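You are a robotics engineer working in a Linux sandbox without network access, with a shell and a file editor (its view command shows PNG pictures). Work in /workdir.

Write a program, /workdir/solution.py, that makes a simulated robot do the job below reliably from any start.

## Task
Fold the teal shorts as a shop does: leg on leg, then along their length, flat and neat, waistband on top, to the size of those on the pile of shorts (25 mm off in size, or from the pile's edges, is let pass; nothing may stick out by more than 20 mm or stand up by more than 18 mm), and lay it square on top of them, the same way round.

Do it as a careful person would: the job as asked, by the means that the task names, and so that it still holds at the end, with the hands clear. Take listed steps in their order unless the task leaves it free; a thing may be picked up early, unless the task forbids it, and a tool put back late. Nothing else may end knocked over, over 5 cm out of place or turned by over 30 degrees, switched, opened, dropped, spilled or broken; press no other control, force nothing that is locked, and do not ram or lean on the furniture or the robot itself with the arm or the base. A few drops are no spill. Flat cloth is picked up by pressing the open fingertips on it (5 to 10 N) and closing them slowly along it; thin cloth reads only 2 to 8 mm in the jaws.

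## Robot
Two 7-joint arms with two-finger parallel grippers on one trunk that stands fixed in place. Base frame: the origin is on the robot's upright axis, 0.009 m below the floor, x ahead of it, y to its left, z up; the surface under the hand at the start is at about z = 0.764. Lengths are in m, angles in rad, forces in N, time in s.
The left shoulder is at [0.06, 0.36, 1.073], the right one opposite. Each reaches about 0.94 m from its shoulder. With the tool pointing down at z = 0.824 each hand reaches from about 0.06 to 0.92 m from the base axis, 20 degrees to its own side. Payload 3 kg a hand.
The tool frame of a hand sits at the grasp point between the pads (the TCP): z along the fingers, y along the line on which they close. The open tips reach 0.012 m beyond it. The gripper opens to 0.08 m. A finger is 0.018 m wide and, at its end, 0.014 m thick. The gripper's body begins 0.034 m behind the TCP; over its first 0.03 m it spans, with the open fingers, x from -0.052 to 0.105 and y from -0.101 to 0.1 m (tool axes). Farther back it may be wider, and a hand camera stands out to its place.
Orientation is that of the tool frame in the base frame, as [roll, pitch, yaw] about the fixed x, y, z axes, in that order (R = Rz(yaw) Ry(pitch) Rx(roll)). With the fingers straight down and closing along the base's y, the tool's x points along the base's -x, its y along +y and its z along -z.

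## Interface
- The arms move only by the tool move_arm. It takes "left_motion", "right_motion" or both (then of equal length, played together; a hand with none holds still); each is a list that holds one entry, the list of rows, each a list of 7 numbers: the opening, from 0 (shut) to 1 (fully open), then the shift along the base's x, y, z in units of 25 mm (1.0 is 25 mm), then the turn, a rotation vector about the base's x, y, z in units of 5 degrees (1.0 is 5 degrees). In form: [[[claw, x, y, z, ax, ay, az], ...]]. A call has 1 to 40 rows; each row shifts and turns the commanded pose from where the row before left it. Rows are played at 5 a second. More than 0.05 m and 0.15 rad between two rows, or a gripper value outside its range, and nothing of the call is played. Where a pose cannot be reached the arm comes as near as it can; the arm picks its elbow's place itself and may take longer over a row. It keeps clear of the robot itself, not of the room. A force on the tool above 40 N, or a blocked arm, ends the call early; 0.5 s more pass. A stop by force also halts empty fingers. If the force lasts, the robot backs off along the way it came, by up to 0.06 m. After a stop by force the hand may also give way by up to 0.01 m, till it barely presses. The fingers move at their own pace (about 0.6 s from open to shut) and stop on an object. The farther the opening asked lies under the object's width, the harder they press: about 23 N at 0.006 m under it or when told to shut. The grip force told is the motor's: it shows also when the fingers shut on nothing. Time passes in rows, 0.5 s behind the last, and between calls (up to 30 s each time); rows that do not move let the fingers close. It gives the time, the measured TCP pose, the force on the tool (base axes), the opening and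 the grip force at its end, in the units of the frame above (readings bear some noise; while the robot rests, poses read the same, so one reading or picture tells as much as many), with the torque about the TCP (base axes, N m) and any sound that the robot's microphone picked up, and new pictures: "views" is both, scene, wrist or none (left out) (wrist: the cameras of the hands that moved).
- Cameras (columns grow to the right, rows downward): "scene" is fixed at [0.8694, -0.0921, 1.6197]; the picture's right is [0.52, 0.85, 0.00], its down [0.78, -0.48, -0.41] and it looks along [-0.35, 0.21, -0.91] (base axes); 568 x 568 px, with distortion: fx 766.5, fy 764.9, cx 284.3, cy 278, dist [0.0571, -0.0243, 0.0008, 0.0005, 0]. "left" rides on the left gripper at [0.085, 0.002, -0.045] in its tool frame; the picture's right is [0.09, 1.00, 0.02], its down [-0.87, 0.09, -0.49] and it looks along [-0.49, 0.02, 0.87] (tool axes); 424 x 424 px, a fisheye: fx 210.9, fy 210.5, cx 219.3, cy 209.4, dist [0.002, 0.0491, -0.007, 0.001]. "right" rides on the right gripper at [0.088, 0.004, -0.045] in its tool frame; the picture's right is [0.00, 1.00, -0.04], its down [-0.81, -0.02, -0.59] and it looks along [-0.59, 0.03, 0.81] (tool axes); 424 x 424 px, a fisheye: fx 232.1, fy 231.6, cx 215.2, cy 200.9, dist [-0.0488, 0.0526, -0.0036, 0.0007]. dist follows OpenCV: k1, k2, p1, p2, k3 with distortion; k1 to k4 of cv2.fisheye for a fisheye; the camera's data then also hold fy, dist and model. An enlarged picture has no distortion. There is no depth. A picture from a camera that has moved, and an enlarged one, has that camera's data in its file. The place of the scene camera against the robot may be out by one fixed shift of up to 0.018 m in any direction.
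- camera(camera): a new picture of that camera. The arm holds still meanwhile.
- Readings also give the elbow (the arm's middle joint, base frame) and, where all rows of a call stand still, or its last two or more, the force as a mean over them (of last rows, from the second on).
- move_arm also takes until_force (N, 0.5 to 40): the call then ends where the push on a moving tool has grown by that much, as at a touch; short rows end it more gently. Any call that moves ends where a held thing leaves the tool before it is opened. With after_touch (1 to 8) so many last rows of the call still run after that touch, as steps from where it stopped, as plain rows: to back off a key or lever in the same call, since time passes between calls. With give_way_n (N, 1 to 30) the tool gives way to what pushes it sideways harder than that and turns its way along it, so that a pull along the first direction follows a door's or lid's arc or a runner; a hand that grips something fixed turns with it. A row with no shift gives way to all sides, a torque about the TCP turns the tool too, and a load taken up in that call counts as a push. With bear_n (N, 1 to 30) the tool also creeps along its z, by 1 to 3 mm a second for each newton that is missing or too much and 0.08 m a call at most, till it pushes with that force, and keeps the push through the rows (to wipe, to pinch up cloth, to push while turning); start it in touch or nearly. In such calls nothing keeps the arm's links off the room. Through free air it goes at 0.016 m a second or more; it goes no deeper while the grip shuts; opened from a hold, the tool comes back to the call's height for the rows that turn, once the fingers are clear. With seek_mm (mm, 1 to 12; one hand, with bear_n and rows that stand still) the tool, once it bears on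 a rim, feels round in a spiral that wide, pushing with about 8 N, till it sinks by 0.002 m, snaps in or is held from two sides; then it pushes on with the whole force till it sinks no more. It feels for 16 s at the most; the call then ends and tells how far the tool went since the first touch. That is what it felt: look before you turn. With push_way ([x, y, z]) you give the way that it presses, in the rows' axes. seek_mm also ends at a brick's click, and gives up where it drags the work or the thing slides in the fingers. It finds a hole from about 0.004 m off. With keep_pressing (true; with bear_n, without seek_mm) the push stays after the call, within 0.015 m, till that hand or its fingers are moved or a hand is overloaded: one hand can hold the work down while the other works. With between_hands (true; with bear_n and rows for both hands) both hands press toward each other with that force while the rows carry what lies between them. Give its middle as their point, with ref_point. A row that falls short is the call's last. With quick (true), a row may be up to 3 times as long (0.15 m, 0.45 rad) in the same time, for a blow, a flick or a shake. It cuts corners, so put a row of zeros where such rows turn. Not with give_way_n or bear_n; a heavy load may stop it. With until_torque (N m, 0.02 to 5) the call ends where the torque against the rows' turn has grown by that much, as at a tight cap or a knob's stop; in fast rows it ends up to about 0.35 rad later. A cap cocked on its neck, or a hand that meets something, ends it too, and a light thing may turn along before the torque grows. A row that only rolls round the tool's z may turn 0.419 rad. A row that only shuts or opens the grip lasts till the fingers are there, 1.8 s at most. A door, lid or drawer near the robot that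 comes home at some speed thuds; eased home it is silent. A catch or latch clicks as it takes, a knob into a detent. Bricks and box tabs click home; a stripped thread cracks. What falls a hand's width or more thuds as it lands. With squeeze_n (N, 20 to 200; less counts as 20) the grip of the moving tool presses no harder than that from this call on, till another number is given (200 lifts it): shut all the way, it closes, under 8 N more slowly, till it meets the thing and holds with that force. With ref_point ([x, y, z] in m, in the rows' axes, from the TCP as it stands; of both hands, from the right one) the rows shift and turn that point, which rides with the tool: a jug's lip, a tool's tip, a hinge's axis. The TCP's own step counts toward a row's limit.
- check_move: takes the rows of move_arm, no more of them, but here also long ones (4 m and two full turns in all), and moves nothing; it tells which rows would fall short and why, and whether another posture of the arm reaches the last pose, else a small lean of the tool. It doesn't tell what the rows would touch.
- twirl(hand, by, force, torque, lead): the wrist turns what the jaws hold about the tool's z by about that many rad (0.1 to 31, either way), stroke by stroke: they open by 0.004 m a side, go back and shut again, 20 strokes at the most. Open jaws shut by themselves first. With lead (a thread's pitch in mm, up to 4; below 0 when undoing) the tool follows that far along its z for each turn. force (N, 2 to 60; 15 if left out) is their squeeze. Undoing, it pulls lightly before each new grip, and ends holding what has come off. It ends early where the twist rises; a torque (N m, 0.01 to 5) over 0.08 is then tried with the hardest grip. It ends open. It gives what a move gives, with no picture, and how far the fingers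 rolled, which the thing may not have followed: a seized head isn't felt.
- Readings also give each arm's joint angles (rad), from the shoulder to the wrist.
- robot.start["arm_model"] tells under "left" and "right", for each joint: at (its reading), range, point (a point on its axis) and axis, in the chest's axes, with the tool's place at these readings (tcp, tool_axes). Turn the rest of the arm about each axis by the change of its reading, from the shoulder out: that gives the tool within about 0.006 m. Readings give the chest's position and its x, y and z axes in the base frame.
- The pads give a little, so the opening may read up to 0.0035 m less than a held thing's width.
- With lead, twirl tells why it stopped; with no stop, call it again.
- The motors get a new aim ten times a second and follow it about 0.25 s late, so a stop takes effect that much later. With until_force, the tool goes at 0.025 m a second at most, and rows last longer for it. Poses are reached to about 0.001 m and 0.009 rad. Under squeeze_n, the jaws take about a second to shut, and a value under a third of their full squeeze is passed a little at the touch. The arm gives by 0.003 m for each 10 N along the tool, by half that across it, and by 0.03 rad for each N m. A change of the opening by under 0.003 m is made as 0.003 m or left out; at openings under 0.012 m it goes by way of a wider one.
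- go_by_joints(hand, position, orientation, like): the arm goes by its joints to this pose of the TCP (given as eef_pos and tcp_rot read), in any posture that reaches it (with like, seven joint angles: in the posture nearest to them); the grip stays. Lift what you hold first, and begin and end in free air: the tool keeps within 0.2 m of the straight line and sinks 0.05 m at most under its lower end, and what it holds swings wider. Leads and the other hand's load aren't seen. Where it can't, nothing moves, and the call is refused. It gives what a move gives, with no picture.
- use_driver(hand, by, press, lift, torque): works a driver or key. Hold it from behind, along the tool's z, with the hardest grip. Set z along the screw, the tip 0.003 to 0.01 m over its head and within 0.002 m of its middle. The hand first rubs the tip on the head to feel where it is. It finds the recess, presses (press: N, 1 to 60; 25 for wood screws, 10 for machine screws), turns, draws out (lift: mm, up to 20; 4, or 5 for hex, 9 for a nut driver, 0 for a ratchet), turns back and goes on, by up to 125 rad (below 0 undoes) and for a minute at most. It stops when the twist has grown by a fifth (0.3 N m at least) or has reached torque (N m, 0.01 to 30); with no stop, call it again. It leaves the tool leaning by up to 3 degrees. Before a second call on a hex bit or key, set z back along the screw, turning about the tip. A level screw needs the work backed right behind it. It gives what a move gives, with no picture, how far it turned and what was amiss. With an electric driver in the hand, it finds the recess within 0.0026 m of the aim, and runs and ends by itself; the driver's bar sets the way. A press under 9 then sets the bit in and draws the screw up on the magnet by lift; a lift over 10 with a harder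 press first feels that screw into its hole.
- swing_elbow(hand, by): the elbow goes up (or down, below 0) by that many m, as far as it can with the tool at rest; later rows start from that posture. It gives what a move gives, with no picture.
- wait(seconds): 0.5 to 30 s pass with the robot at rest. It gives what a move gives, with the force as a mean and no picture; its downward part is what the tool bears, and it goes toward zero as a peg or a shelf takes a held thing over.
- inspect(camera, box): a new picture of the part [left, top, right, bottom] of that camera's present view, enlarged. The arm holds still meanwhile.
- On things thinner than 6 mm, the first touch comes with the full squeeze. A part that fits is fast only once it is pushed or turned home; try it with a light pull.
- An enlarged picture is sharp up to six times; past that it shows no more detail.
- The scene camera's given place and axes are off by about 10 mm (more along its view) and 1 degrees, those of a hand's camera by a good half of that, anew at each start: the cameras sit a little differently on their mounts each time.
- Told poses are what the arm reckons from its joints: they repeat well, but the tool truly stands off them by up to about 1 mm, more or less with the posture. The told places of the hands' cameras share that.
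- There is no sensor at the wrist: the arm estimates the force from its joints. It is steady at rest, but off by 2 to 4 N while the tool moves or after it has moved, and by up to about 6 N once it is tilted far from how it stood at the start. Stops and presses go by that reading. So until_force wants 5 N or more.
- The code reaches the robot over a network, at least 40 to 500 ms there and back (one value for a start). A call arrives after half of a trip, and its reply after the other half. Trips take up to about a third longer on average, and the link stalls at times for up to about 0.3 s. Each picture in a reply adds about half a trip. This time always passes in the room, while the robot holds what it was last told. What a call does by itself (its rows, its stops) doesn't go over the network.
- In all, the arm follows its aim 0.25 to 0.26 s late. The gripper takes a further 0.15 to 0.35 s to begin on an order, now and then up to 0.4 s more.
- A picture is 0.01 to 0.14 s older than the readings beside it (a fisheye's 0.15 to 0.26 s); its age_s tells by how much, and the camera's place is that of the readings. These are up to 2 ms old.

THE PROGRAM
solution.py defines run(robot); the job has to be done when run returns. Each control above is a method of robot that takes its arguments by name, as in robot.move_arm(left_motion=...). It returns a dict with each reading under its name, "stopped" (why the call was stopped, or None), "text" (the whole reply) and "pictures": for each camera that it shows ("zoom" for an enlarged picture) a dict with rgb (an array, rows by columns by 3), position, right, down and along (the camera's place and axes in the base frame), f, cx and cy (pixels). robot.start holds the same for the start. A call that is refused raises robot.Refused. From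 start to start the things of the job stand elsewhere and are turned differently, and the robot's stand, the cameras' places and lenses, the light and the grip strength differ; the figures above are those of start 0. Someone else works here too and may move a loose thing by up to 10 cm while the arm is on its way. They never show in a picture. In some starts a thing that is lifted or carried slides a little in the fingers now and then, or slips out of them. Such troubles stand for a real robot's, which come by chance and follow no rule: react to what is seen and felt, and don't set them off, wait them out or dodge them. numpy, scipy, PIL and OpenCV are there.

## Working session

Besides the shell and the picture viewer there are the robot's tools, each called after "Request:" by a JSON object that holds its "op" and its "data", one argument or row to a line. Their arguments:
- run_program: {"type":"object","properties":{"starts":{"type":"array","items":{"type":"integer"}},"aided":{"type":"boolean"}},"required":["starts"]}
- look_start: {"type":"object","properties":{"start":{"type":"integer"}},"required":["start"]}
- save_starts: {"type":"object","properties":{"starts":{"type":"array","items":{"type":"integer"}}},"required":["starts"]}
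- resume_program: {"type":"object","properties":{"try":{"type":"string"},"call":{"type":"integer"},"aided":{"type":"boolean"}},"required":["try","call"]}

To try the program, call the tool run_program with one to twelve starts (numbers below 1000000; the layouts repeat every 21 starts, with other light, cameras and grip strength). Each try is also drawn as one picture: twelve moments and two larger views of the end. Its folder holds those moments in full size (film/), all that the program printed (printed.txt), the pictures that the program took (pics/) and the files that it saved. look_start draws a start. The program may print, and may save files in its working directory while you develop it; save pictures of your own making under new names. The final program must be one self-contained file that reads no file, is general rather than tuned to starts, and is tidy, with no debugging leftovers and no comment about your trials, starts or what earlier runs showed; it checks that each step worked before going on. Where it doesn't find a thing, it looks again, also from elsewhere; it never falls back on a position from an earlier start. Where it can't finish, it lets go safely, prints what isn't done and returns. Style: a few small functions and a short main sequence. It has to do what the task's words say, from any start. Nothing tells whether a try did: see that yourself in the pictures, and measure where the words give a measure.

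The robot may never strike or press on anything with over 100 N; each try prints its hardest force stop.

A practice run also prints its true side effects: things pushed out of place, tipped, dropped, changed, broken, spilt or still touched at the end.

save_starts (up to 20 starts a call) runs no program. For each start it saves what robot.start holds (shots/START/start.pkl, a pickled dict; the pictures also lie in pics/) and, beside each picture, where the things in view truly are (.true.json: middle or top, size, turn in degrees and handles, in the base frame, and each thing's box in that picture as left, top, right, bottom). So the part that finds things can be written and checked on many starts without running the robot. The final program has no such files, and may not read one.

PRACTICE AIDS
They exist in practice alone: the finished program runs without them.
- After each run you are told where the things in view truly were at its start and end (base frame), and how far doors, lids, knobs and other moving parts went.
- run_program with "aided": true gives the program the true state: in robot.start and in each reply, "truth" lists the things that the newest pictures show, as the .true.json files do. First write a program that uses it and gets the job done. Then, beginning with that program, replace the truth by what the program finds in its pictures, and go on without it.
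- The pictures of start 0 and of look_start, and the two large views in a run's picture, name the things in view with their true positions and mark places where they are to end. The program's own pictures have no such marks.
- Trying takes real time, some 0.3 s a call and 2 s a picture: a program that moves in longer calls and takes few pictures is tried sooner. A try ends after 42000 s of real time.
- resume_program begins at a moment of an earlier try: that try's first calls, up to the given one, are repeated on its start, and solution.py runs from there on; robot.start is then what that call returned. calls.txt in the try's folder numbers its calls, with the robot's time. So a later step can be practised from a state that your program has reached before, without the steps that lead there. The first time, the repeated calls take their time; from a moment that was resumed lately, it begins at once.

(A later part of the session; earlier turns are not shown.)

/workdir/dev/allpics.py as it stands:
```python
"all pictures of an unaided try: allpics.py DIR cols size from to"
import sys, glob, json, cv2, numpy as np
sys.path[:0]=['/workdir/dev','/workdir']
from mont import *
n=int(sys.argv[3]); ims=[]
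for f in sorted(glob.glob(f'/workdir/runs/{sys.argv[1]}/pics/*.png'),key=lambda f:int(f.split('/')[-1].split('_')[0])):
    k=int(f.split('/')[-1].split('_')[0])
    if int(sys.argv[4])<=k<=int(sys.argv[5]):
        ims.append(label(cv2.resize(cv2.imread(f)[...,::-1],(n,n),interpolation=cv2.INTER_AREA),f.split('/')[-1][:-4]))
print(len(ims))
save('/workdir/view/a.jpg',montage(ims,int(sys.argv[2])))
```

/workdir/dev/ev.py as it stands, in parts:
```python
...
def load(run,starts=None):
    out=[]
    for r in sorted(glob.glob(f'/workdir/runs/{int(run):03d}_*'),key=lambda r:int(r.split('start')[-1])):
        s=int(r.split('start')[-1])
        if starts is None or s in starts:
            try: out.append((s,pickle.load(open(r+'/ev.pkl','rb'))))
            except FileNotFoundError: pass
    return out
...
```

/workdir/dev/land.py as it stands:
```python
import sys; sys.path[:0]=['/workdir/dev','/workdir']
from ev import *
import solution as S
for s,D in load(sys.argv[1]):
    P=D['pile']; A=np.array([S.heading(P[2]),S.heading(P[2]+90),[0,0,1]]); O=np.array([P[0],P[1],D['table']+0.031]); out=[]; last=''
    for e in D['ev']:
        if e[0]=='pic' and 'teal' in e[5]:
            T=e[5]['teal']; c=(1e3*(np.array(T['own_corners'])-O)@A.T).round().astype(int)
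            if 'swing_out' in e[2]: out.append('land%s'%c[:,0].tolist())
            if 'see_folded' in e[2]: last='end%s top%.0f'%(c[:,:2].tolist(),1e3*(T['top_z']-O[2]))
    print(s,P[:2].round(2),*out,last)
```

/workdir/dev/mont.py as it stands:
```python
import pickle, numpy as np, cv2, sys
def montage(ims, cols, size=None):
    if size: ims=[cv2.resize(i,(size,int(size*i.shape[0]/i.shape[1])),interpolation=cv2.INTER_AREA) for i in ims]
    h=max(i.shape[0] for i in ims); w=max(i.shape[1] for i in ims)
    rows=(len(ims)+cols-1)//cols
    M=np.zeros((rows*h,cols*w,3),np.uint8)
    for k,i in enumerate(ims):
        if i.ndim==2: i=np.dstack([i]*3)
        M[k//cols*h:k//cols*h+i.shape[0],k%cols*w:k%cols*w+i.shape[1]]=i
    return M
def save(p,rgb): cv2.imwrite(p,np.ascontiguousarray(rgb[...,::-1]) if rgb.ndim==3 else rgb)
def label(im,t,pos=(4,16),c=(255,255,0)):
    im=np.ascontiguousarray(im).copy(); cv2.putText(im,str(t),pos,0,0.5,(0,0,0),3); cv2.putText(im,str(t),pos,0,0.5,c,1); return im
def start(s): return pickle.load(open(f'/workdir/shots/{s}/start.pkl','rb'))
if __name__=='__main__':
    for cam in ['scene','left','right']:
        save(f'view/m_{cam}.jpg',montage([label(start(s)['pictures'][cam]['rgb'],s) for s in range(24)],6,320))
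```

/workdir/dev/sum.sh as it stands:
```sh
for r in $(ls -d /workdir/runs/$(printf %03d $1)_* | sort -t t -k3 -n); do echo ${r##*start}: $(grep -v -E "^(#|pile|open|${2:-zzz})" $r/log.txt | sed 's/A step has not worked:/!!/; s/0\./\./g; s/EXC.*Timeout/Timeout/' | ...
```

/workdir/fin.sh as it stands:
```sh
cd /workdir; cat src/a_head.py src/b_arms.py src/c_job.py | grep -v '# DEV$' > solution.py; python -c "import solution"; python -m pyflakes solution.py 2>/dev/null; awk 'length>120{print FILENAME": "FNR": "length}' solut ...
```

```bash
cd /workdir && sh fin.sh; sh dev/sum.sh 83 "camera|on top|too far|waist|flat"; python dev/land.py 83; python dev/state.py 083 | cut -c1-4,70-
```

```text
947 solution.py
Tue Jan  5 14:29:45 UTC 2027
129: span .349 span .577 !! the shorts lie out of reach !! the shorts lie out of reach !! the shorts lie out of reach !! the shorts lie out of reach span .499 span .41 span .658 span .362 swing 2.0 2.0 R [-4, -4, 5, 1] R [-3, -4, 4, -3] R [-3, -4, 4, -4] The teal shorts lie folded on the pile, within 4 mm of its edges.
130: span .499 span .558 span .336 swing 2.0 1.5 swing 2.8 1.6 swing 2.4 1.6 swing 2.2 1.5 !! the waistband could not be swung out !! a pose is out of reach !! a pose is out of reach !! a pose is out of reach !! a pose is out of reach !! a pose is out of reach !! a pose is out of reach !! a pose is out of reach !! a pose is out of reach !! a pose is out of reach !! a pose is out of reach !! a pose is out of reach Not done: the teal shorts do not lie neatly folded on the pile. start_afresh/trail_outleft (row 3: joint 6, 7 at its end (1 is at the shoulder); short by 0.013 m and 0.0 rad)'] start_afresh/trail_outleft (row 1: joint 6, 7 at its end (1 is at the shoulder); short by 0.037 m and 0.017 rad)'] start_afresh/trail_outleft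 (row 1: joint 6, 7 at its end (1 is at the shoulder); short by 0.018 m and 0.0 rad)'] start_afresh/trail_outleft (row 1: joint 6, 7 at its end (1 is at the shoulder); short by 0.037 m and 0.105 rad)'] start_afresh/trail_outleft (row 1: joint 6, 7 at its end (1 is at the shoulder); short by 0.018 m and 0.0 rad)'] start_afresh/trail_outleft (row 1: joint 6, 7 at its end (1 is at the shoulder); short by 0.044 m and 0.122 rad)'] start_afresh/trail_outleft (row 1: joint 6, 7 at its end (1 is at the shoulder); short by 0.014 m and 0.017 rad)'] start_afresh/trail_outleft (row 1: joint 6, 7 at its end (1 is at the shoulder); short by 0.041 m and 0.122 rad)'] start_afresh/trail_outleft (row 1: joint 6, 7 at its end (1 is at the shoulder); short by 0.018 m and 0.0 rad)'] start_afresh/trail_outleft (row 1: joint 6, 7 at its end (1 is at the shoulder); short by 0.04 m and 0.122 rad)'] start_afresh/trail_outleft (row 1: joint 6, 7 at its end (1 is at the shoulder); short by 0.014 m and 0.017 rad)'] start_afresh/trail_outleft (row 1: joint 6, 7 at its end (1 is at the shoulder); short by 0.037 m and 0.122 rad)'] start_afresh/trail_outleft (row 1: joint 6, 7 at its end (1 is at the shoulder); short by 0.034 m and 0.017 rad)'] start_afresh/trail_outleft (row 1: joint 6, 7 at its end (1 is at the shoulder); short by 0.036 m and 0.122 rad)'] start_afresh/trail_outleft (row 1: joint 6, 7 at its end (1 is at the shoulder); short by 0.024 m and 0.017 rad)'] start_afresh/trail_outleft (row 1: joint 6, 7 at its end (1 is at the shoulder); short by 0.034 m and 0.14 rad)'] start_afresh/trail_outleft (row 1: joint 6, 7 at its end (1 is at the shoulder); short by 0.013 m and 0.017 rad)'] start_afresh/trail_outleft (row 1: joint 6, 7 at its end (1 is at the shoulder); short by 0.032 m and 0.14 rad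)'] start_afresh/trail_outleft (row 1: joint 6, 7 at its end (1 is at the shoulder); short by 0.032 m and 0.157 rad)'] give_up/trail_outleft (row 1: joint 6, 7 at its end (1 is at the shoulder); short by 0.03 m and 0.14 rad)'] give_up/step_aside/let_goleft (row 1: joint 6, 7 at its end (1 is at the shoulder); short by 0.024 m and 0.017 rad)']
131: span .503 span .66 span .346 !! a leg slipped out of the fingers span .426 span .334 span .646 TimeoutError()
132: span .493 span .66 span .343 swing 1.9 1.8 R [-7, -6, 5, -3] R [-5, -5, 4, -7] R [-6, -5, 4, -9] The teal shorts lie folded on the pile, within 9 mm of its edges.
134: span .253 span .403 span .589 span .601 span .62 span .343 !! the folded waist could not be pinched span .479 !! the shorts have not unfurled !! there is no room to pinch the corners TimeoutError()
138: span .505 span .601 span .344 swing 2.0 1.8 R [-14, -10, -1, 3] R [-11, -12, -3, -4] R [-11, -11, -4, -4] The teal shorts lie folded on the pile, within 11 mm of its edges.
139: span .424 span .564 span .34 swing 1.9 1.6 R [-9, -1, 6, 18] R [-6, -4, 0, 3] R [-6, -4, 3, 6] The teal shorts lie folded on the pile, within 6 mm of its edges.
140: span .508 span .561 span .35 swing 1.7 1.6 R [-4, -6, 4, 4] R [-5, -7, 1, 3] R [-6, -7, 2, 4] The teal shorts lie folded on the pile, within 7 mm of its edges.
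143: span .51 span .629 span .333 swing 2.2 1.7 swing 3.2 1.8 swing 2.6 1.8 swing 2.7 1.8 !! the waistband could not be swung out span .573 span .444 span .337 swing 1.8 1.8 R [-10, -5, -3, 0] R [-10, -9, -5, -12] R [-10, -9, -6, -12] The teal shorts lie folded on the pile, within 12 mm of its edges.
144: span .522 span .628 span .343 !! both legs could not be pinched up together span .407 span .357 !! too much of the shorts hangs over the edge span .492 !! the shorts have not unfurled TimeoutError()
147: span .503 span .659 span .342 swing 1.7 1.7 R [-2, 16, 4, -5] R [-1, 12, 2, -11] R [-3, 12, 2, -9] R [-3, 12, 2, -10] !! the shorts do not lie square on the pile span .483 TimeoutError()
159: span .514 span .638 span .343 swing 2.0 1.8 R [-11, -10, 10, 1] R [-9, -11, 8, -4] R [-9, -13, 8, -6] The teal shorts lie folded on the pile, within 13 mm of its edges.
129 [ 0.54 -0.11] land[206, 232, 308, 308] end[[178, -295], [199, -286], [271, -156], [265, -176]] top26
130 [ 0.58 -0.01] land[202, 235, 298, 293] land[161, 187, 287, 276] land[175, 199, 265, 256] land[161, 187, 268, 259] 
131 [ 0.54 -0.08] 
132 [ 0.55 -0.14] land[223, 218, 307, 285] end[[193, -269], [182, -299], [273, -166], [241, -189]] top24
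134 [ 0.55 -0.05] 
138 [ 0.5  -0.02] land[202, 233, 293, 304] end[[169, -292], [184, -248], [250, -172], [251, -191]] top28
139 [ 0.55 -0.1 ] land[220, 221, 315, 304] end[[185, -271], [183, -306], [273, -175], [254, -178]] top25
140 [0.58 0.  ] land[194, 234, 302, 305] end[[171, -285], [194, -251], [269, -150], [261, -169]] top25
143 [ 0.6  -0.01] land[193, 223, 304, 290] land[153, 193, 295, 275] land[166, 205, 298, 277] land[170, 209, 300, 279] land[215, 189, 302, 303] end[[189, -300], [149, -253], [256, -177], [261, -197]] top24
144 [ 0.56 -0.08] 
147 [ 0.61 -0.11] land[227, 247, 298, 296] end[[193, -272], [212, -283], [264, -186], [250, -192]] top24
159 [ 0.5  -0.02] land[189, 217, 325, 306] end[[167, -273], [183, -311], [280, -188], [254, -173]] top30
129 -5, 1, 6]Traceback (most recent call last):
  File "/workdir/dev/state.py", line 21, in <module>
    for p in (ends[0],ends[-1]):
              ~~~~^^^
IndexError: list index out of range
```

View /workdir/view/a.jpg

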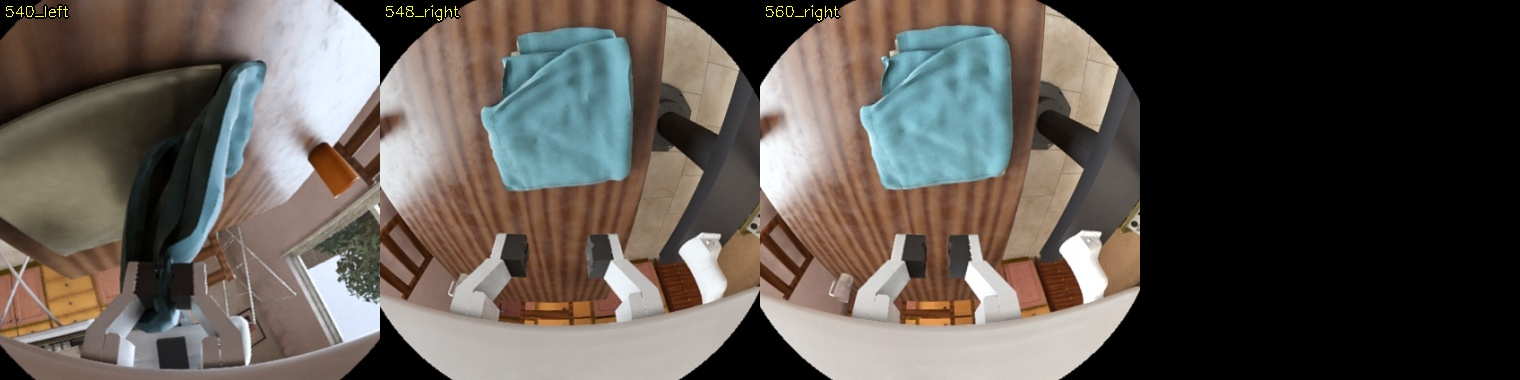

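```bash
cd /workdir && cp src_078/solution.py solution.py; python - <<'E'
import pickle,glob,numpy as np
for s in (130,143,138,140,139,147,159,132,129):
    D=pickle.load(open(f'/workdir/runs/083_start{s}/ev.pkl','rb'))
    R=[e for e in D['ev'] if e[0]=='read' and (e[2].endswith('swing_out/carry_fold') or e[2].endswith('fold_onto_pile/lay_on_pile'))]
    for e in R[:5 if s in(130,143) else 3][s not in (130,143):]: print(s,e[1],np.round(e[3]['left_joint angles'],1).tolist(),np.round(e[3]['right_joint angles'],1).tolist())
E
for s in 131 144; do grep -B4 -m1 "not worked" runs/083_start$s/log.txt | cut -c1-150; done; grep -A9 "^waist" runs/083_start134/log.txt | grep "^waist\|fold_onto_pile/take_folded_waist/pinch" | cut -c1-140; python dev/allpics.py 083_start129 10 190 38 140; cp view/a.jpg view/b.jpg;  python dev/allpics.py 083_start134 10 190 38 400
```

```text
130 156 [1.0, -0.2, -0.8, 2.2, -0.1, 1.0, -1.2] [0.4, 0.4, 0.3, 1.6, -0.1, 1.2, -0.9]
130 157 [1.2, 0.2, -0.5, 2.2, 0.3, 0.1, -1.1] [0.1, -0.1, 0.1, 2.4, -0.2, 0.3, -1.3]
130 159 [0.4, 0.7, 0.3, 1.8, 0.8, -0.2, -1.8] [0.2, 0.5, -0.0, 2.1, -0.3, 0.1, -1.2]
130 161 [1.3, 0.2, -0.7, 2.2, 0.5, 0.1, -1.2] [0.1, -0.1, 0.1, 2.4, -0.2, 0.3, -1.3]
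130 163 [0.2, 0.8, 0.6, 1.5, 1.7, -0.3, -2.9] [0.2, 0.5, -0.0, 2.1, -0.3, 0.1, -1.2]
143 156 [0.9, -0.2, -0.7, 2.2, -0.1, 1.0, -1.3] [0.5, 0.3, 0.2, 1.7, -0.0, 1.1, -0.9]
143 157 [1.1, 0.2, -0.5, 2.1, 0.4, 0.1, -1.1] [0.3, -0.1, -0.0, 2.3, -0.2, 0.3, -1.3]
143 159 [0.4, 0.7, 0.3, 1.8, 0.9, -0.2, -1.9] [0.3, 0.5, -0.1, 2.0, -0.2, 0.1, -1.3]
143 161 [1.3, 0.2, -0.6, 2.1, 0.4, 0.2, -1.2] [0.3, -0.0, -0.1, 2.3, -0.2, 0.3, -1.3]
143 163 [0.6, 0.7, 0.1, 1.7, 1.3, -0.1, -2.2] [0.3, 0.5, -0.1, 2.0, -0.1, 0.1, -1.3]
138 166 [-0.1, 0.0, 0.8, 2.2, -0.2, 0.5, -0.6] [0.0, -0.2, 0.3, 2.4, 0.0, 0.7, -1.5]
138 168 [0.2, 0.5, 0.4, 2.0, -0.8, 0.1, -0.2] [0.0, 0.3, 0.2, 2.2, -0.3, 0.4, -1.3]
140 157 [0.9, 0.1, -0.2, 2.2, 0.0, 0.1, -0.9] [0.0, -0.1, 0.2, 2.4, -0.2, 0.4, -1.1]
140 159 [0.4, 0.6, 0.3, 1.9, 0.4, -0.2, -1.5] [0.1, 0.4, 0.0, 2.1, -0.8, 0.1, -0.7]
139 155 [1.1, 0.3, -0.4, 2.0, -0.1, 0.3, -0.7] [-0.1, -0.3, 0.2, 2.5, -0.0, 0.4, -1.5]
139 157 [0.8, 0.7, -0.2, 1.7, 0.1, -0.0, -1.0] [-0.1, 0.3, 0.1, 2.3, -0.4, 0.1, -1.2]
147 157 [1.4, 0.5, -0.7, 1.8, 0.5, 0.3, -1.1] [-0.1, -0.1, 0.1, 2.4, 0.1, 0.3, -1.6]
147 159 [0.9, 0.9, -0.3, 1.5, 0.8, 0.0, -1.5] [-0.0, 0.4, 0.1, 2.1, -0.2, 0.1, -1.5]
159 159 [-1.0, -0.4, 1.6, 2.2, 0.6, 0.6, -1.1] [-0.1, -0.2, 0.4, 2.4, 0.1, 0.7, -1.5]
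159 161 [-1.7, -0.8, 2.2, 1.9, 1.3, 0.4, -1.7] [-0.1, 0.3, 0.3, 2.2, -0.3, 0.4, -1.2]
132 155 [1.3, 0.4, -0.6, 1.9, 0.1, 0.3, -0.7] [-0.1, -0.2, 0.1, 2.5, 0.2, 0.4, -1.8]
132 157 [0.9, 0.8, -0.2, 1.7, 0.5, 0.0, -1.1] [-0.1, 0.4, 0.1, 2.2, 0.0, 0.1, -1.7]
129 261 [-0.0, 0.3, 0.8, 1.9, -0.7, 0.5, -0.2] [-0.1, -0.3, 0.2, 2.5, 0.1, 0.5, -1.7]
129 263 [0.2, 0.7, 0.4, 1.7, -1.1, 0.2, 0.0] [-0.1, 0.3, 0.1, 2.3, -0.1, 0.2, -1.5]
#152 3083|334 take_cross_fold/pinch/grip l(0.537 0.192 0.766) F12 w9.0 r(0.526 -0.002 0.763) F3 w7.0  
#153 3108|336 fold_onto_pile/take_cross_fold/pinch l(0.535 0.193 0.776) F3 w8.0 r(0.526 -0.002 0.776) F1 w6.7  
#154 3146|338 fold_onto_pile/lay_on_pile l(0.535 0.193 1.067) F4 w7.7 r(0.527 -0.003 1.067) F2 w6.1  
#155 3201|341 lay_on_pile/swing_out/carry_fold l(0.569 -0.103 1.056) F6 w7.4 r(0.550 -0.300 1.056) F4 w3.5  
A step has not worked: a leg slipped out of the fingers
#161 3253|339 fold_onto_pile/take_cross_fold/pinch l(0.611 0.202 0.765) F11 w77.3 r(0.599 0.009 0.766) F9 w77.7  
#162 3300|342 fold_onto_pile/take_cross_fold/pinch l(0.578 0.203 0.766) F9 w6.3 r(0.567 0.009 0.765) F9 w7.4  
#163 3313|342 take_cross_fold/pinch/grip l(0.578 0.203 0.766) F9 w6.3 r(0.566 0.010 0.765) F9 w7.4  
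#164 3344|344 fold_onto_pile/take_cross_fold/pinch l(0.574 0.203 0.776) F2 w6.3 r(0.564 0.009 0.776) F2 w3.3  
A step has not worked: both legs could not be pinched up together
waist 0.189 -14.697
#173 3630|370 fold_onto_pile/take_folded_waist/pinch l(0.770 0.184 0.800) F2 w60.1 r(0.731 0.036 0.801) F1 w60.3  
#174 3645|372 fold_onto_pile/take_folded_waist/pinch l(0.770 0.185 0.778) F2 w60.1 r(0.732 0.037 0.777) F4 w60.3  
#175 3727|379 fold_onto_pile/take_folded_waist/pinch l(0.745 0.190 0.779) F3 w3.2 r(0.707 0.044 0.779) F8 w3.4  
#177 3775|382 fold_onto_pile/take_folded_waist/pinch l(0.744 0.191 0.792) F3 w2.9 r(0.706 0.044 0.791) F2 w3.2  
waist 0.192 -14.47
#184 3820|397 fold_onto_pile/take_folded_waist/pinch l(0.762 0.192 0.801) F4 w60.1 r(0.724 0.044 0.802) F3 w60.1  
#185 3841|398 fold_onto_pile/take_folded_waist/pinch l(0.761 0.191 0.777) F2 w60.1 r(0.723 0.044 0.777) F4 w60.1  
#186 3894|401 fold_onto_pile/take_folded_waist/pinch l(0.737 0.197 0.781) F7 w4.0 r(0.698 0.050 0.778) F5 w4.0  
#188 3937|404 fold_onto_pile/take_folded_waist/pinch l(0.736 0.197 0.791) F2 w4.0 r(0.697 0.050 0.791) F2 w4.0  
waist 0.191 -9.019
#195 3979|419 fold_onto_pile/take_folded_waist/pinch l(0.747 0.196 0.800) F3 w59.8 r(0.722 0.047 0.801) F2 w59.8  
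#196 3992|421 fold_onto_pile/take_folded_waist/pinch l(0.746 0.197 0.777) F2 w59.8 r(0.723 0.046 0.777) F2 w59.8  
#197 4047|424 fold_onto_pile/take_folded_waist/pinch l(0.720 0.200 0.778) F3 w5.3 r(0.697 0.050 0.779) F4 w3.6  
#199 4085|427 fold_onto_pile/take_folded_waist/pinch l(0.720 0.200 0.792) F2 w4.4 r(0.697 0.051 0.792) F2 w3.6  
15
50
```

View /workdir/view/b.jpg

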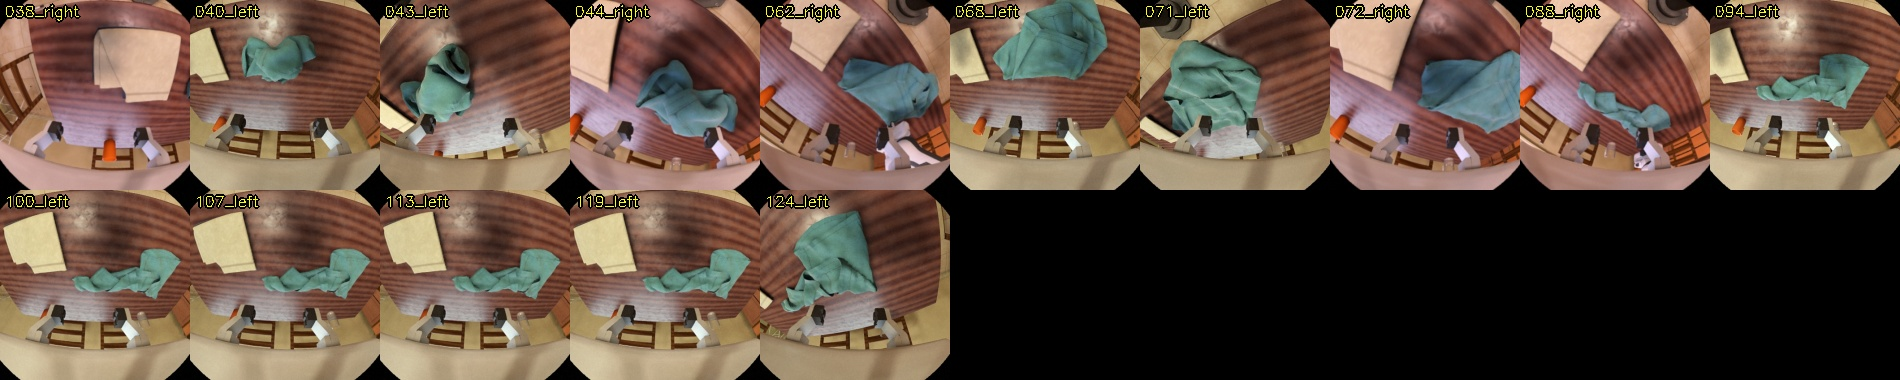

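View /workdir/view/a.jpg

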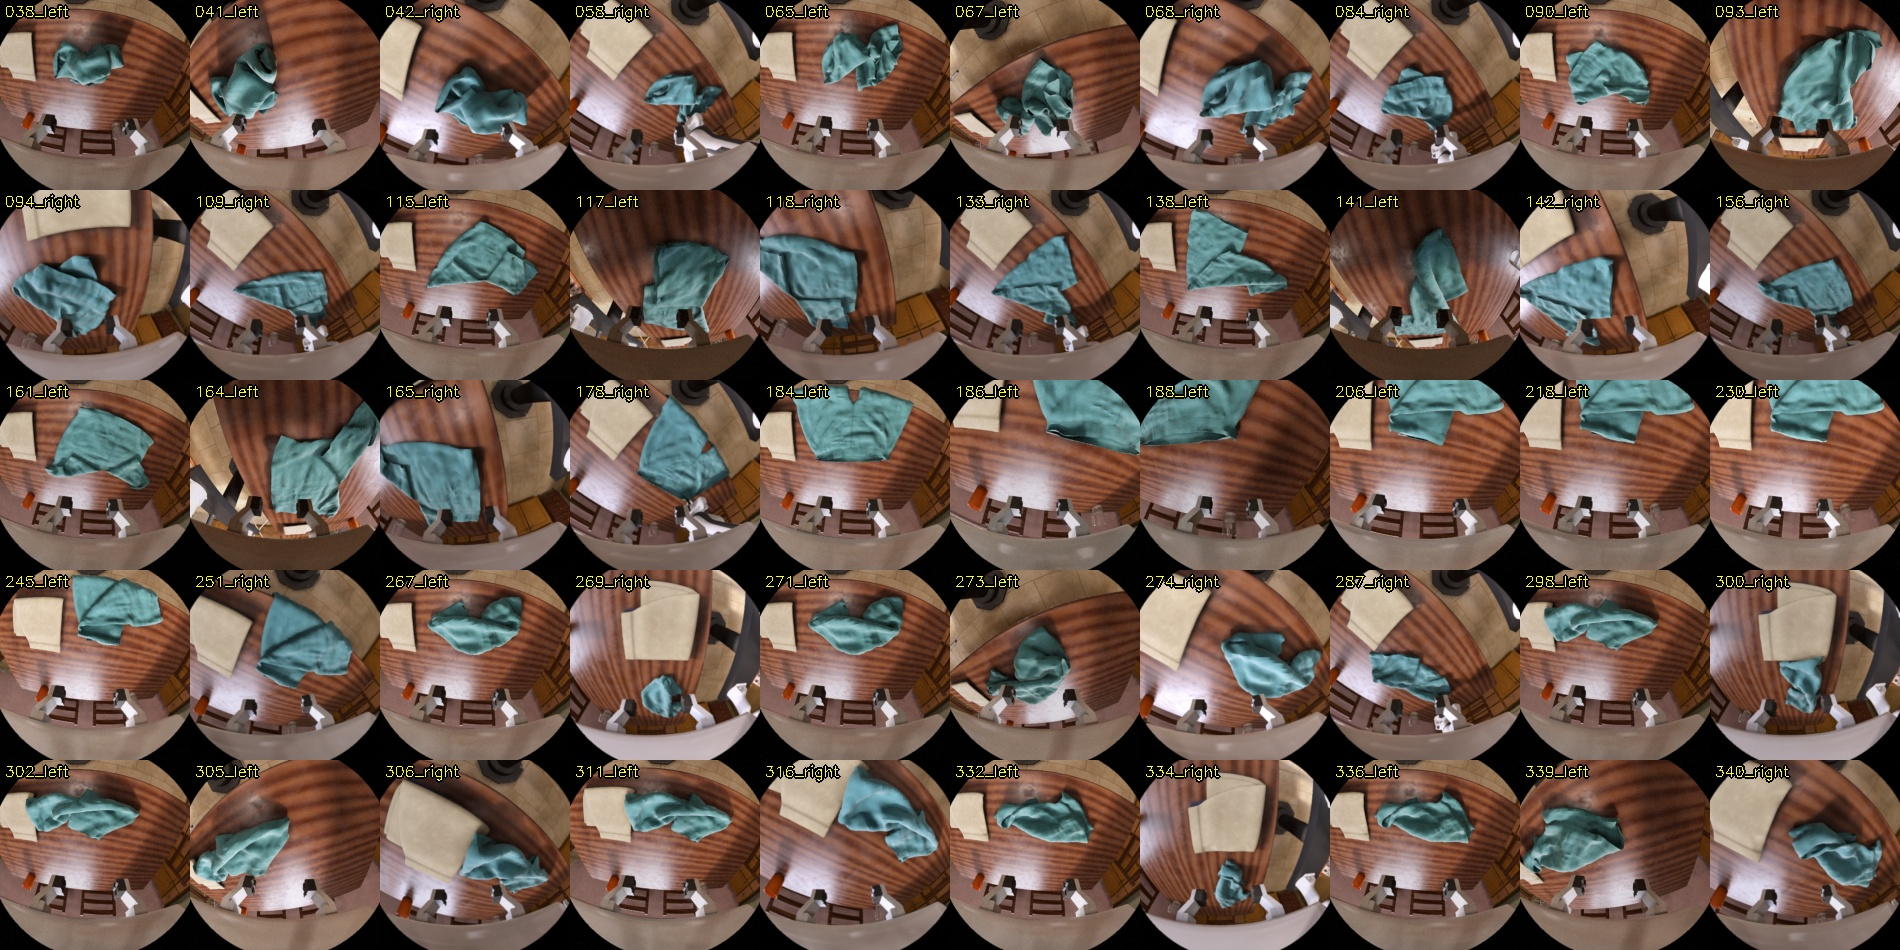

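```bash
cd /workdir && ls && wc -l src/*.py && cat fin.sh mk.sh && diff <(cat src_078/a_head.py src_078/b_arms.py src_078/c_job.py) <(cat src/a_head.py src/b_arms.py src/c_job.py)
```

```text
dev
fin.sh
mk.sh
pics
runs
shots
solution.py
src
src_038
src_049
src_056
src_058
src_066
src_072
src_073
src_074
src_075
src_078
start0
view
  237 src/a_head.py
  165 src/b_arms.py
  555 src/c_job.py
   14 src/exp.py
   63 src/exp_fold.py
   39 src/restore.py
   41 src/z_dev.py
 1114 total
cd /workdir; cat src/a_head.py src/b_arms.py src/c_job.py | grep -v '# DEV$' > solution.py; python -c "import solution"; python -m pyflakes solution.py 2>/dev/null; awk 'length>120{print FILENAME": "FNR": "length}' solution.py; wc -l solution.py; date
cd /workdir; cat src/a_head.py src/b_arms.py src/c_job.py $1 src/z_dev.py > solution.py; python -c "import solution"; date
224c224
<     """Pose of the waistband's middle if the shorts lie open with it far from the robot."""
---
>     """Pose of the waistband's middle if the shorts lie open, with it at full breadth and far from the robot."""
233c233
<     if len(points) < 100:
---
>     if len(points) < 100 or math.dist(left, right) < 0.33:
373,377c373,381
<         if abs(self.reading[joints][0]) > 1.5:
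<             self.move(self.over(hand, (0.58, 0.36 * SIDE[hand]), 0.36))
<             self.reading = self.robot.go_by_joints(hand=hand, position=self.reading[hand + "_eef_pos"],
<                                                    orientation=self.reading[hand + "_tcp_rot"],
<                                                    like=self.robot.start[joints])
---
>         if abs(self.reading[joints][0]) < 1.5:
>             return
>         for x, height in ((0.58, 0.36), (0.62, 0.44), (0.54, 0.3)):
>             self.move(self.over(hand, (x, 0.36 * SIDE[hand]), height))
>             with suppress(self.robot.Refused):
>                 self.reading = self.robot.go_by_joints(hand=hand, position=self.reading[hand + "_eef_pos"],
>                                                        orientation=self.reading[hand + "_tcp_rot"],
>                                                        like=self.robot.start[joints])
>                 return
856a861,875
> def swing_out(arms):
>     """Swing the hanging waistband beyond the pile's far edge, and once more if the arms were too slow for that."""
>     spare_reach = np.clip(0.57 - arms.pile[0], 0, 0.08) * np.array([0.15, 0, -220, -220])  # farther, and less lean
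>     for _ in range(4):
>         carry_fold(arms, HANG + spare_reach, step=0.035)
>         if arms.width("right") < BOTH_LEGS:
>             raise Trouble("a leg slipped out of the fingers")
>         hung, still = arms.reading["t"], arms.robot.wait(seconds=1)["t"]
>         carry_fold(arms, SWING_OUT + spare_reach, step=0.1, quick=True)
>         arms.picture("left"); print("swing", arms.reading["t"] - still, still - hung)  # DEV
>         if arms.reading["t"] - still < still - hung + 0.45:  # its rows last as long as the wait
>             return
>     raise Trouble("the waistband could not be swung out")
> 
> 
860,866c879
<     carry_fold(arms, HANG, step=0.035)
<     if arms.width("right") < BOTH_LEGS:
<         raise Trouble("a leg slipped out of the fingers")
<     arms.robot.wait(seconds=1)
<     arms.picture("right")  # DEV
<     carry_fold(arms, SWING_OUT, step=0.1, quick=True)
<     arms.picture("right")  # DEV
---
>     swing_out(arms)
```

```bash
cd /workdir && cat src/b_arms.py
```

```text
# ---------------------------------------------------------------- moving

def shoulder(hand):
    return np.array([0.06, 0.36 * SIDE[hand], 1.073])


def overreach(hand, position, pointing):
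    """How much farther than it should the wrist stands from the shoulder, with the fingers pointing so."""
    offset = position - 0.21 * pointing - shoulder(hand)
    along, across = np.sum(offset * pointing, axis=-1), np.linalg.norm(np.cross(offset, pointing), axis=-1)
    return np.maximum(np.hypot(along, across - 0.088) - 0.705, 0)


def reaching(hand, position, yaw):
    """A pose at a position, leaning away from the shoulder no more than the reach asks."""
    offset = position - shoulder(hand)
    leans = np.radians(np.arange(76))[:, None]
    beyond = overreach(hand, position, np.sin(leans) * heading(bearing(offset)) - np.cos(leans) * Z)
    return position - beyond.min() * unit(offset), tool(yaw, beyond.argmin(), bearing(offset))


def tip_drop(rotation, opening):
    """How far the lowest fingertip corner lies under the TCP."""
    return np.abs(rotation.as_matrix()[2]) @ [0.009, 0.04 * opening + 0.014, 0.012]


class Arms:
    """The two arms, their last readings and what is known of the table that they work on."""

    def __init__(self, robot):
        self.robot, self.reading = robot, robot.start
        self.opening = dict.fromkeys(HANDS, 1.0)
        self.camera_error = dict.fromkeys(HANDS, 0 * X)
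        self.holding = set()
        self.table = self.edge = self.pile = None

    def position(self, hand):
        return np.array(self.reading[hand + "_eef_pos"])

    def rotation(self, hand):
        return Rotation.from_euler("xyz", self.reading[hand + "_tcp_rot"])

    def width(self, hand):
        return self.reading[hand + "_width"]

    def span(self):
        return np.linalg.norm(self.position("left") - self.position("right"))

    def shifted(self, hands, shift):
        return {hand: (self.position(hand) + shift, self.rotation(hand)) for hand in hands}

    def raised(self, hands, by):
        """The hands that much higher, and drawn in as far as the reach asks."""
        poses = self.shifted(hands, by * Z)
        for hand, (position, rotation) in poses.items():
            for _ in range(3):
                position -= overreach(hand, position, rotation.apply(Z)) * heading(bearing(position - shoulder(hand)))
        return poses

    def over(self, hand, xy, height, yaw=0):
        return {hand: reaching(hand, at(xy, self.table + height), yaw)}

    def picture(self, hand):
        picture = self.robot.camera(camera=hand)["pictures"][hand]
        return {**picture, "position": picture["position"] - self.rotation(hand).apply(self.camera_error[hand])}

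    def shorts(self, hand, height=0.01):
        """Map of the teal shorts as a hand's camera sees them now."""
        mask = teal_patch(self.picture(hand), level(self.table + height))
        if mask.sum() < 300:
            raise Trouble("the shorts are not in sight")
        return mask

    def rows(self, ways, step):
        """Motion rows through waypoints, each {hand: (position, rotation)}, and the count of rows up to each."""
        poses = self.shifted({hand for way in ways for hand in way}, 0)
        rows, counts = {hand: [] for hand in poses}, []
        for way in ways:
            goals = poses | way
            legs = {hand: np.r_[(goals[hand][0] - position) / 0.025,
                                (goals[hand][1] * rotation.inv()).as_rotvec(degrees=True) / 5]
                    for hand, (position, rotation) in poses.items()}
            count = 1 + int(max(max(np.linalg.norm(leg[:3]) * 0.025 / step,
                                    np.linalg.norm(leg[3:]) * 0.03 / max(step, 0.05)) for leg in legs.values()))
            for hand, leg in legs.items():
                rows[hand] += [[self.opening[hand], *(leg / count).tolist()]] * count
            poses = goals
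            counts.append(count)
        return rows, np.cumsum(counts)

    def play(self, rows, may_touch=False, **options):
        """Play each hand's rows. Tells whether a touch ended them, where that is allowed."""
        for first in range(0, max(map(len, rows.values())), 40):
            motions = {hand + "_motion": [part[first:first + 40]] for hand, part in rows.items()}
            self.reading = self.robot.move_arm(**motions, **options)
            lost = {hand for hand in self.holding if self.width(hand) < 0.0008}
            self.holding -= lost
            if lost:
                raise Trouble("the cloth slipped out of the fingers")
            if self.reading["stopped"] and may_touch:
                return True
            if self.reading["stopped"]:
                raise Trouble(self.reading["stopped"])
            short = re.search(r"out of reach.*?row (\d+)", self.reading["text"])
            if short:
                raise FellShort(first + int(short[1]))
        return False

    def move(self, *ways, step=0.048, **options):
        """Go through waypoints, or close by where one is just out of reach. Tells whether a touch ended that."""
        rows, ends = self.rows(ways, step)
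        try:
            return self.play(rows, **options)
        except FellShort as short:
            missed, *rest = ways[np.searchsorted(ends, short.row):]
            if any(np.linalg.norm(self.position(hand) - goal) > 0.05 for hand, (goal, _) in missed.items()):
                raise
        return bool(rest) and self.move(*rest, step=step, **options)

    def grip(self, hands, opening):
        self.opening.update(dict.fromkeys(hands, opening))
        self.holding -= set(hands)
        self.move(self.shifted(hands, 0), may_touch=True)

    def let_go(self, hands, opening=0.5):
        self.grip(hands, opening)
        self.move(self.raised(hands, 0.1))
        for hand in hands:
            self.unwind(hand)

    def unwind(self, hand):
        """Give an empty arm its first posture back if its shoulder has turned round."""
        joints = hand + "_joint angles"
        if abs(self.reading[joints][0]) < 1.5:
            return
        for x, height in ((0.58, 0.36), (0.62, 0.44), (0.54, 0.3)):
            self.move(self.over(hand, (x, 0.36 * SIDE[hand]), height))
            with suppress(self.robot.Refused):
                self.reading = self.robot.go_by_joints(hand=hand, position=self.reading[hand + "_eef_pos"],
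                                                       orientation=self.reading[hand + "_tcp_rot"],
                                                       like=self.robot.start[joints])
                return

    def pinch(self, poses, opening, inward=0 * X, base=0.0):
        """Set the open fingertips down on the cloth and close them slowly along it. Tells whether all hold.

        At an edge, the finger on its inward side keeps its place, so that the layers stay level.
        """
        self.opening.update(dict.fromkeys(poses, opening))

        def above(height):
            return {hand: (at(position, self.table + base + tip_drop(rotation, opening) + height), rotation)
                    for hand, (position, rotation) in poses.items()}
        self.move(above(0.1), above(0.025))
        self.move(above(0.001), step=0.006, until_force=20, may_touch=True)
        openings = np.linspace(opening, 0.16, 7)[1:]
        shift = inward * (0.04 * opening - 0.004) / 0.025 / len(openings)
        rows = [[width, *(shift * (k > 0)).tolist(), 0, 0, 0] for k, width in enumerate([*openings.tolist(), 0])]
        self.play(dict.fromkeys(poses, rows), may_touch=True)
        self.grip(poses, 0)
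        self.move(self.shifted(poses, 0.015 * Z), step=0.005, may_touch=True)
        self.holding |= {hand for hand in poses if self.width(hand) > 0.0015}
        return set(poses) <= self.holding
```

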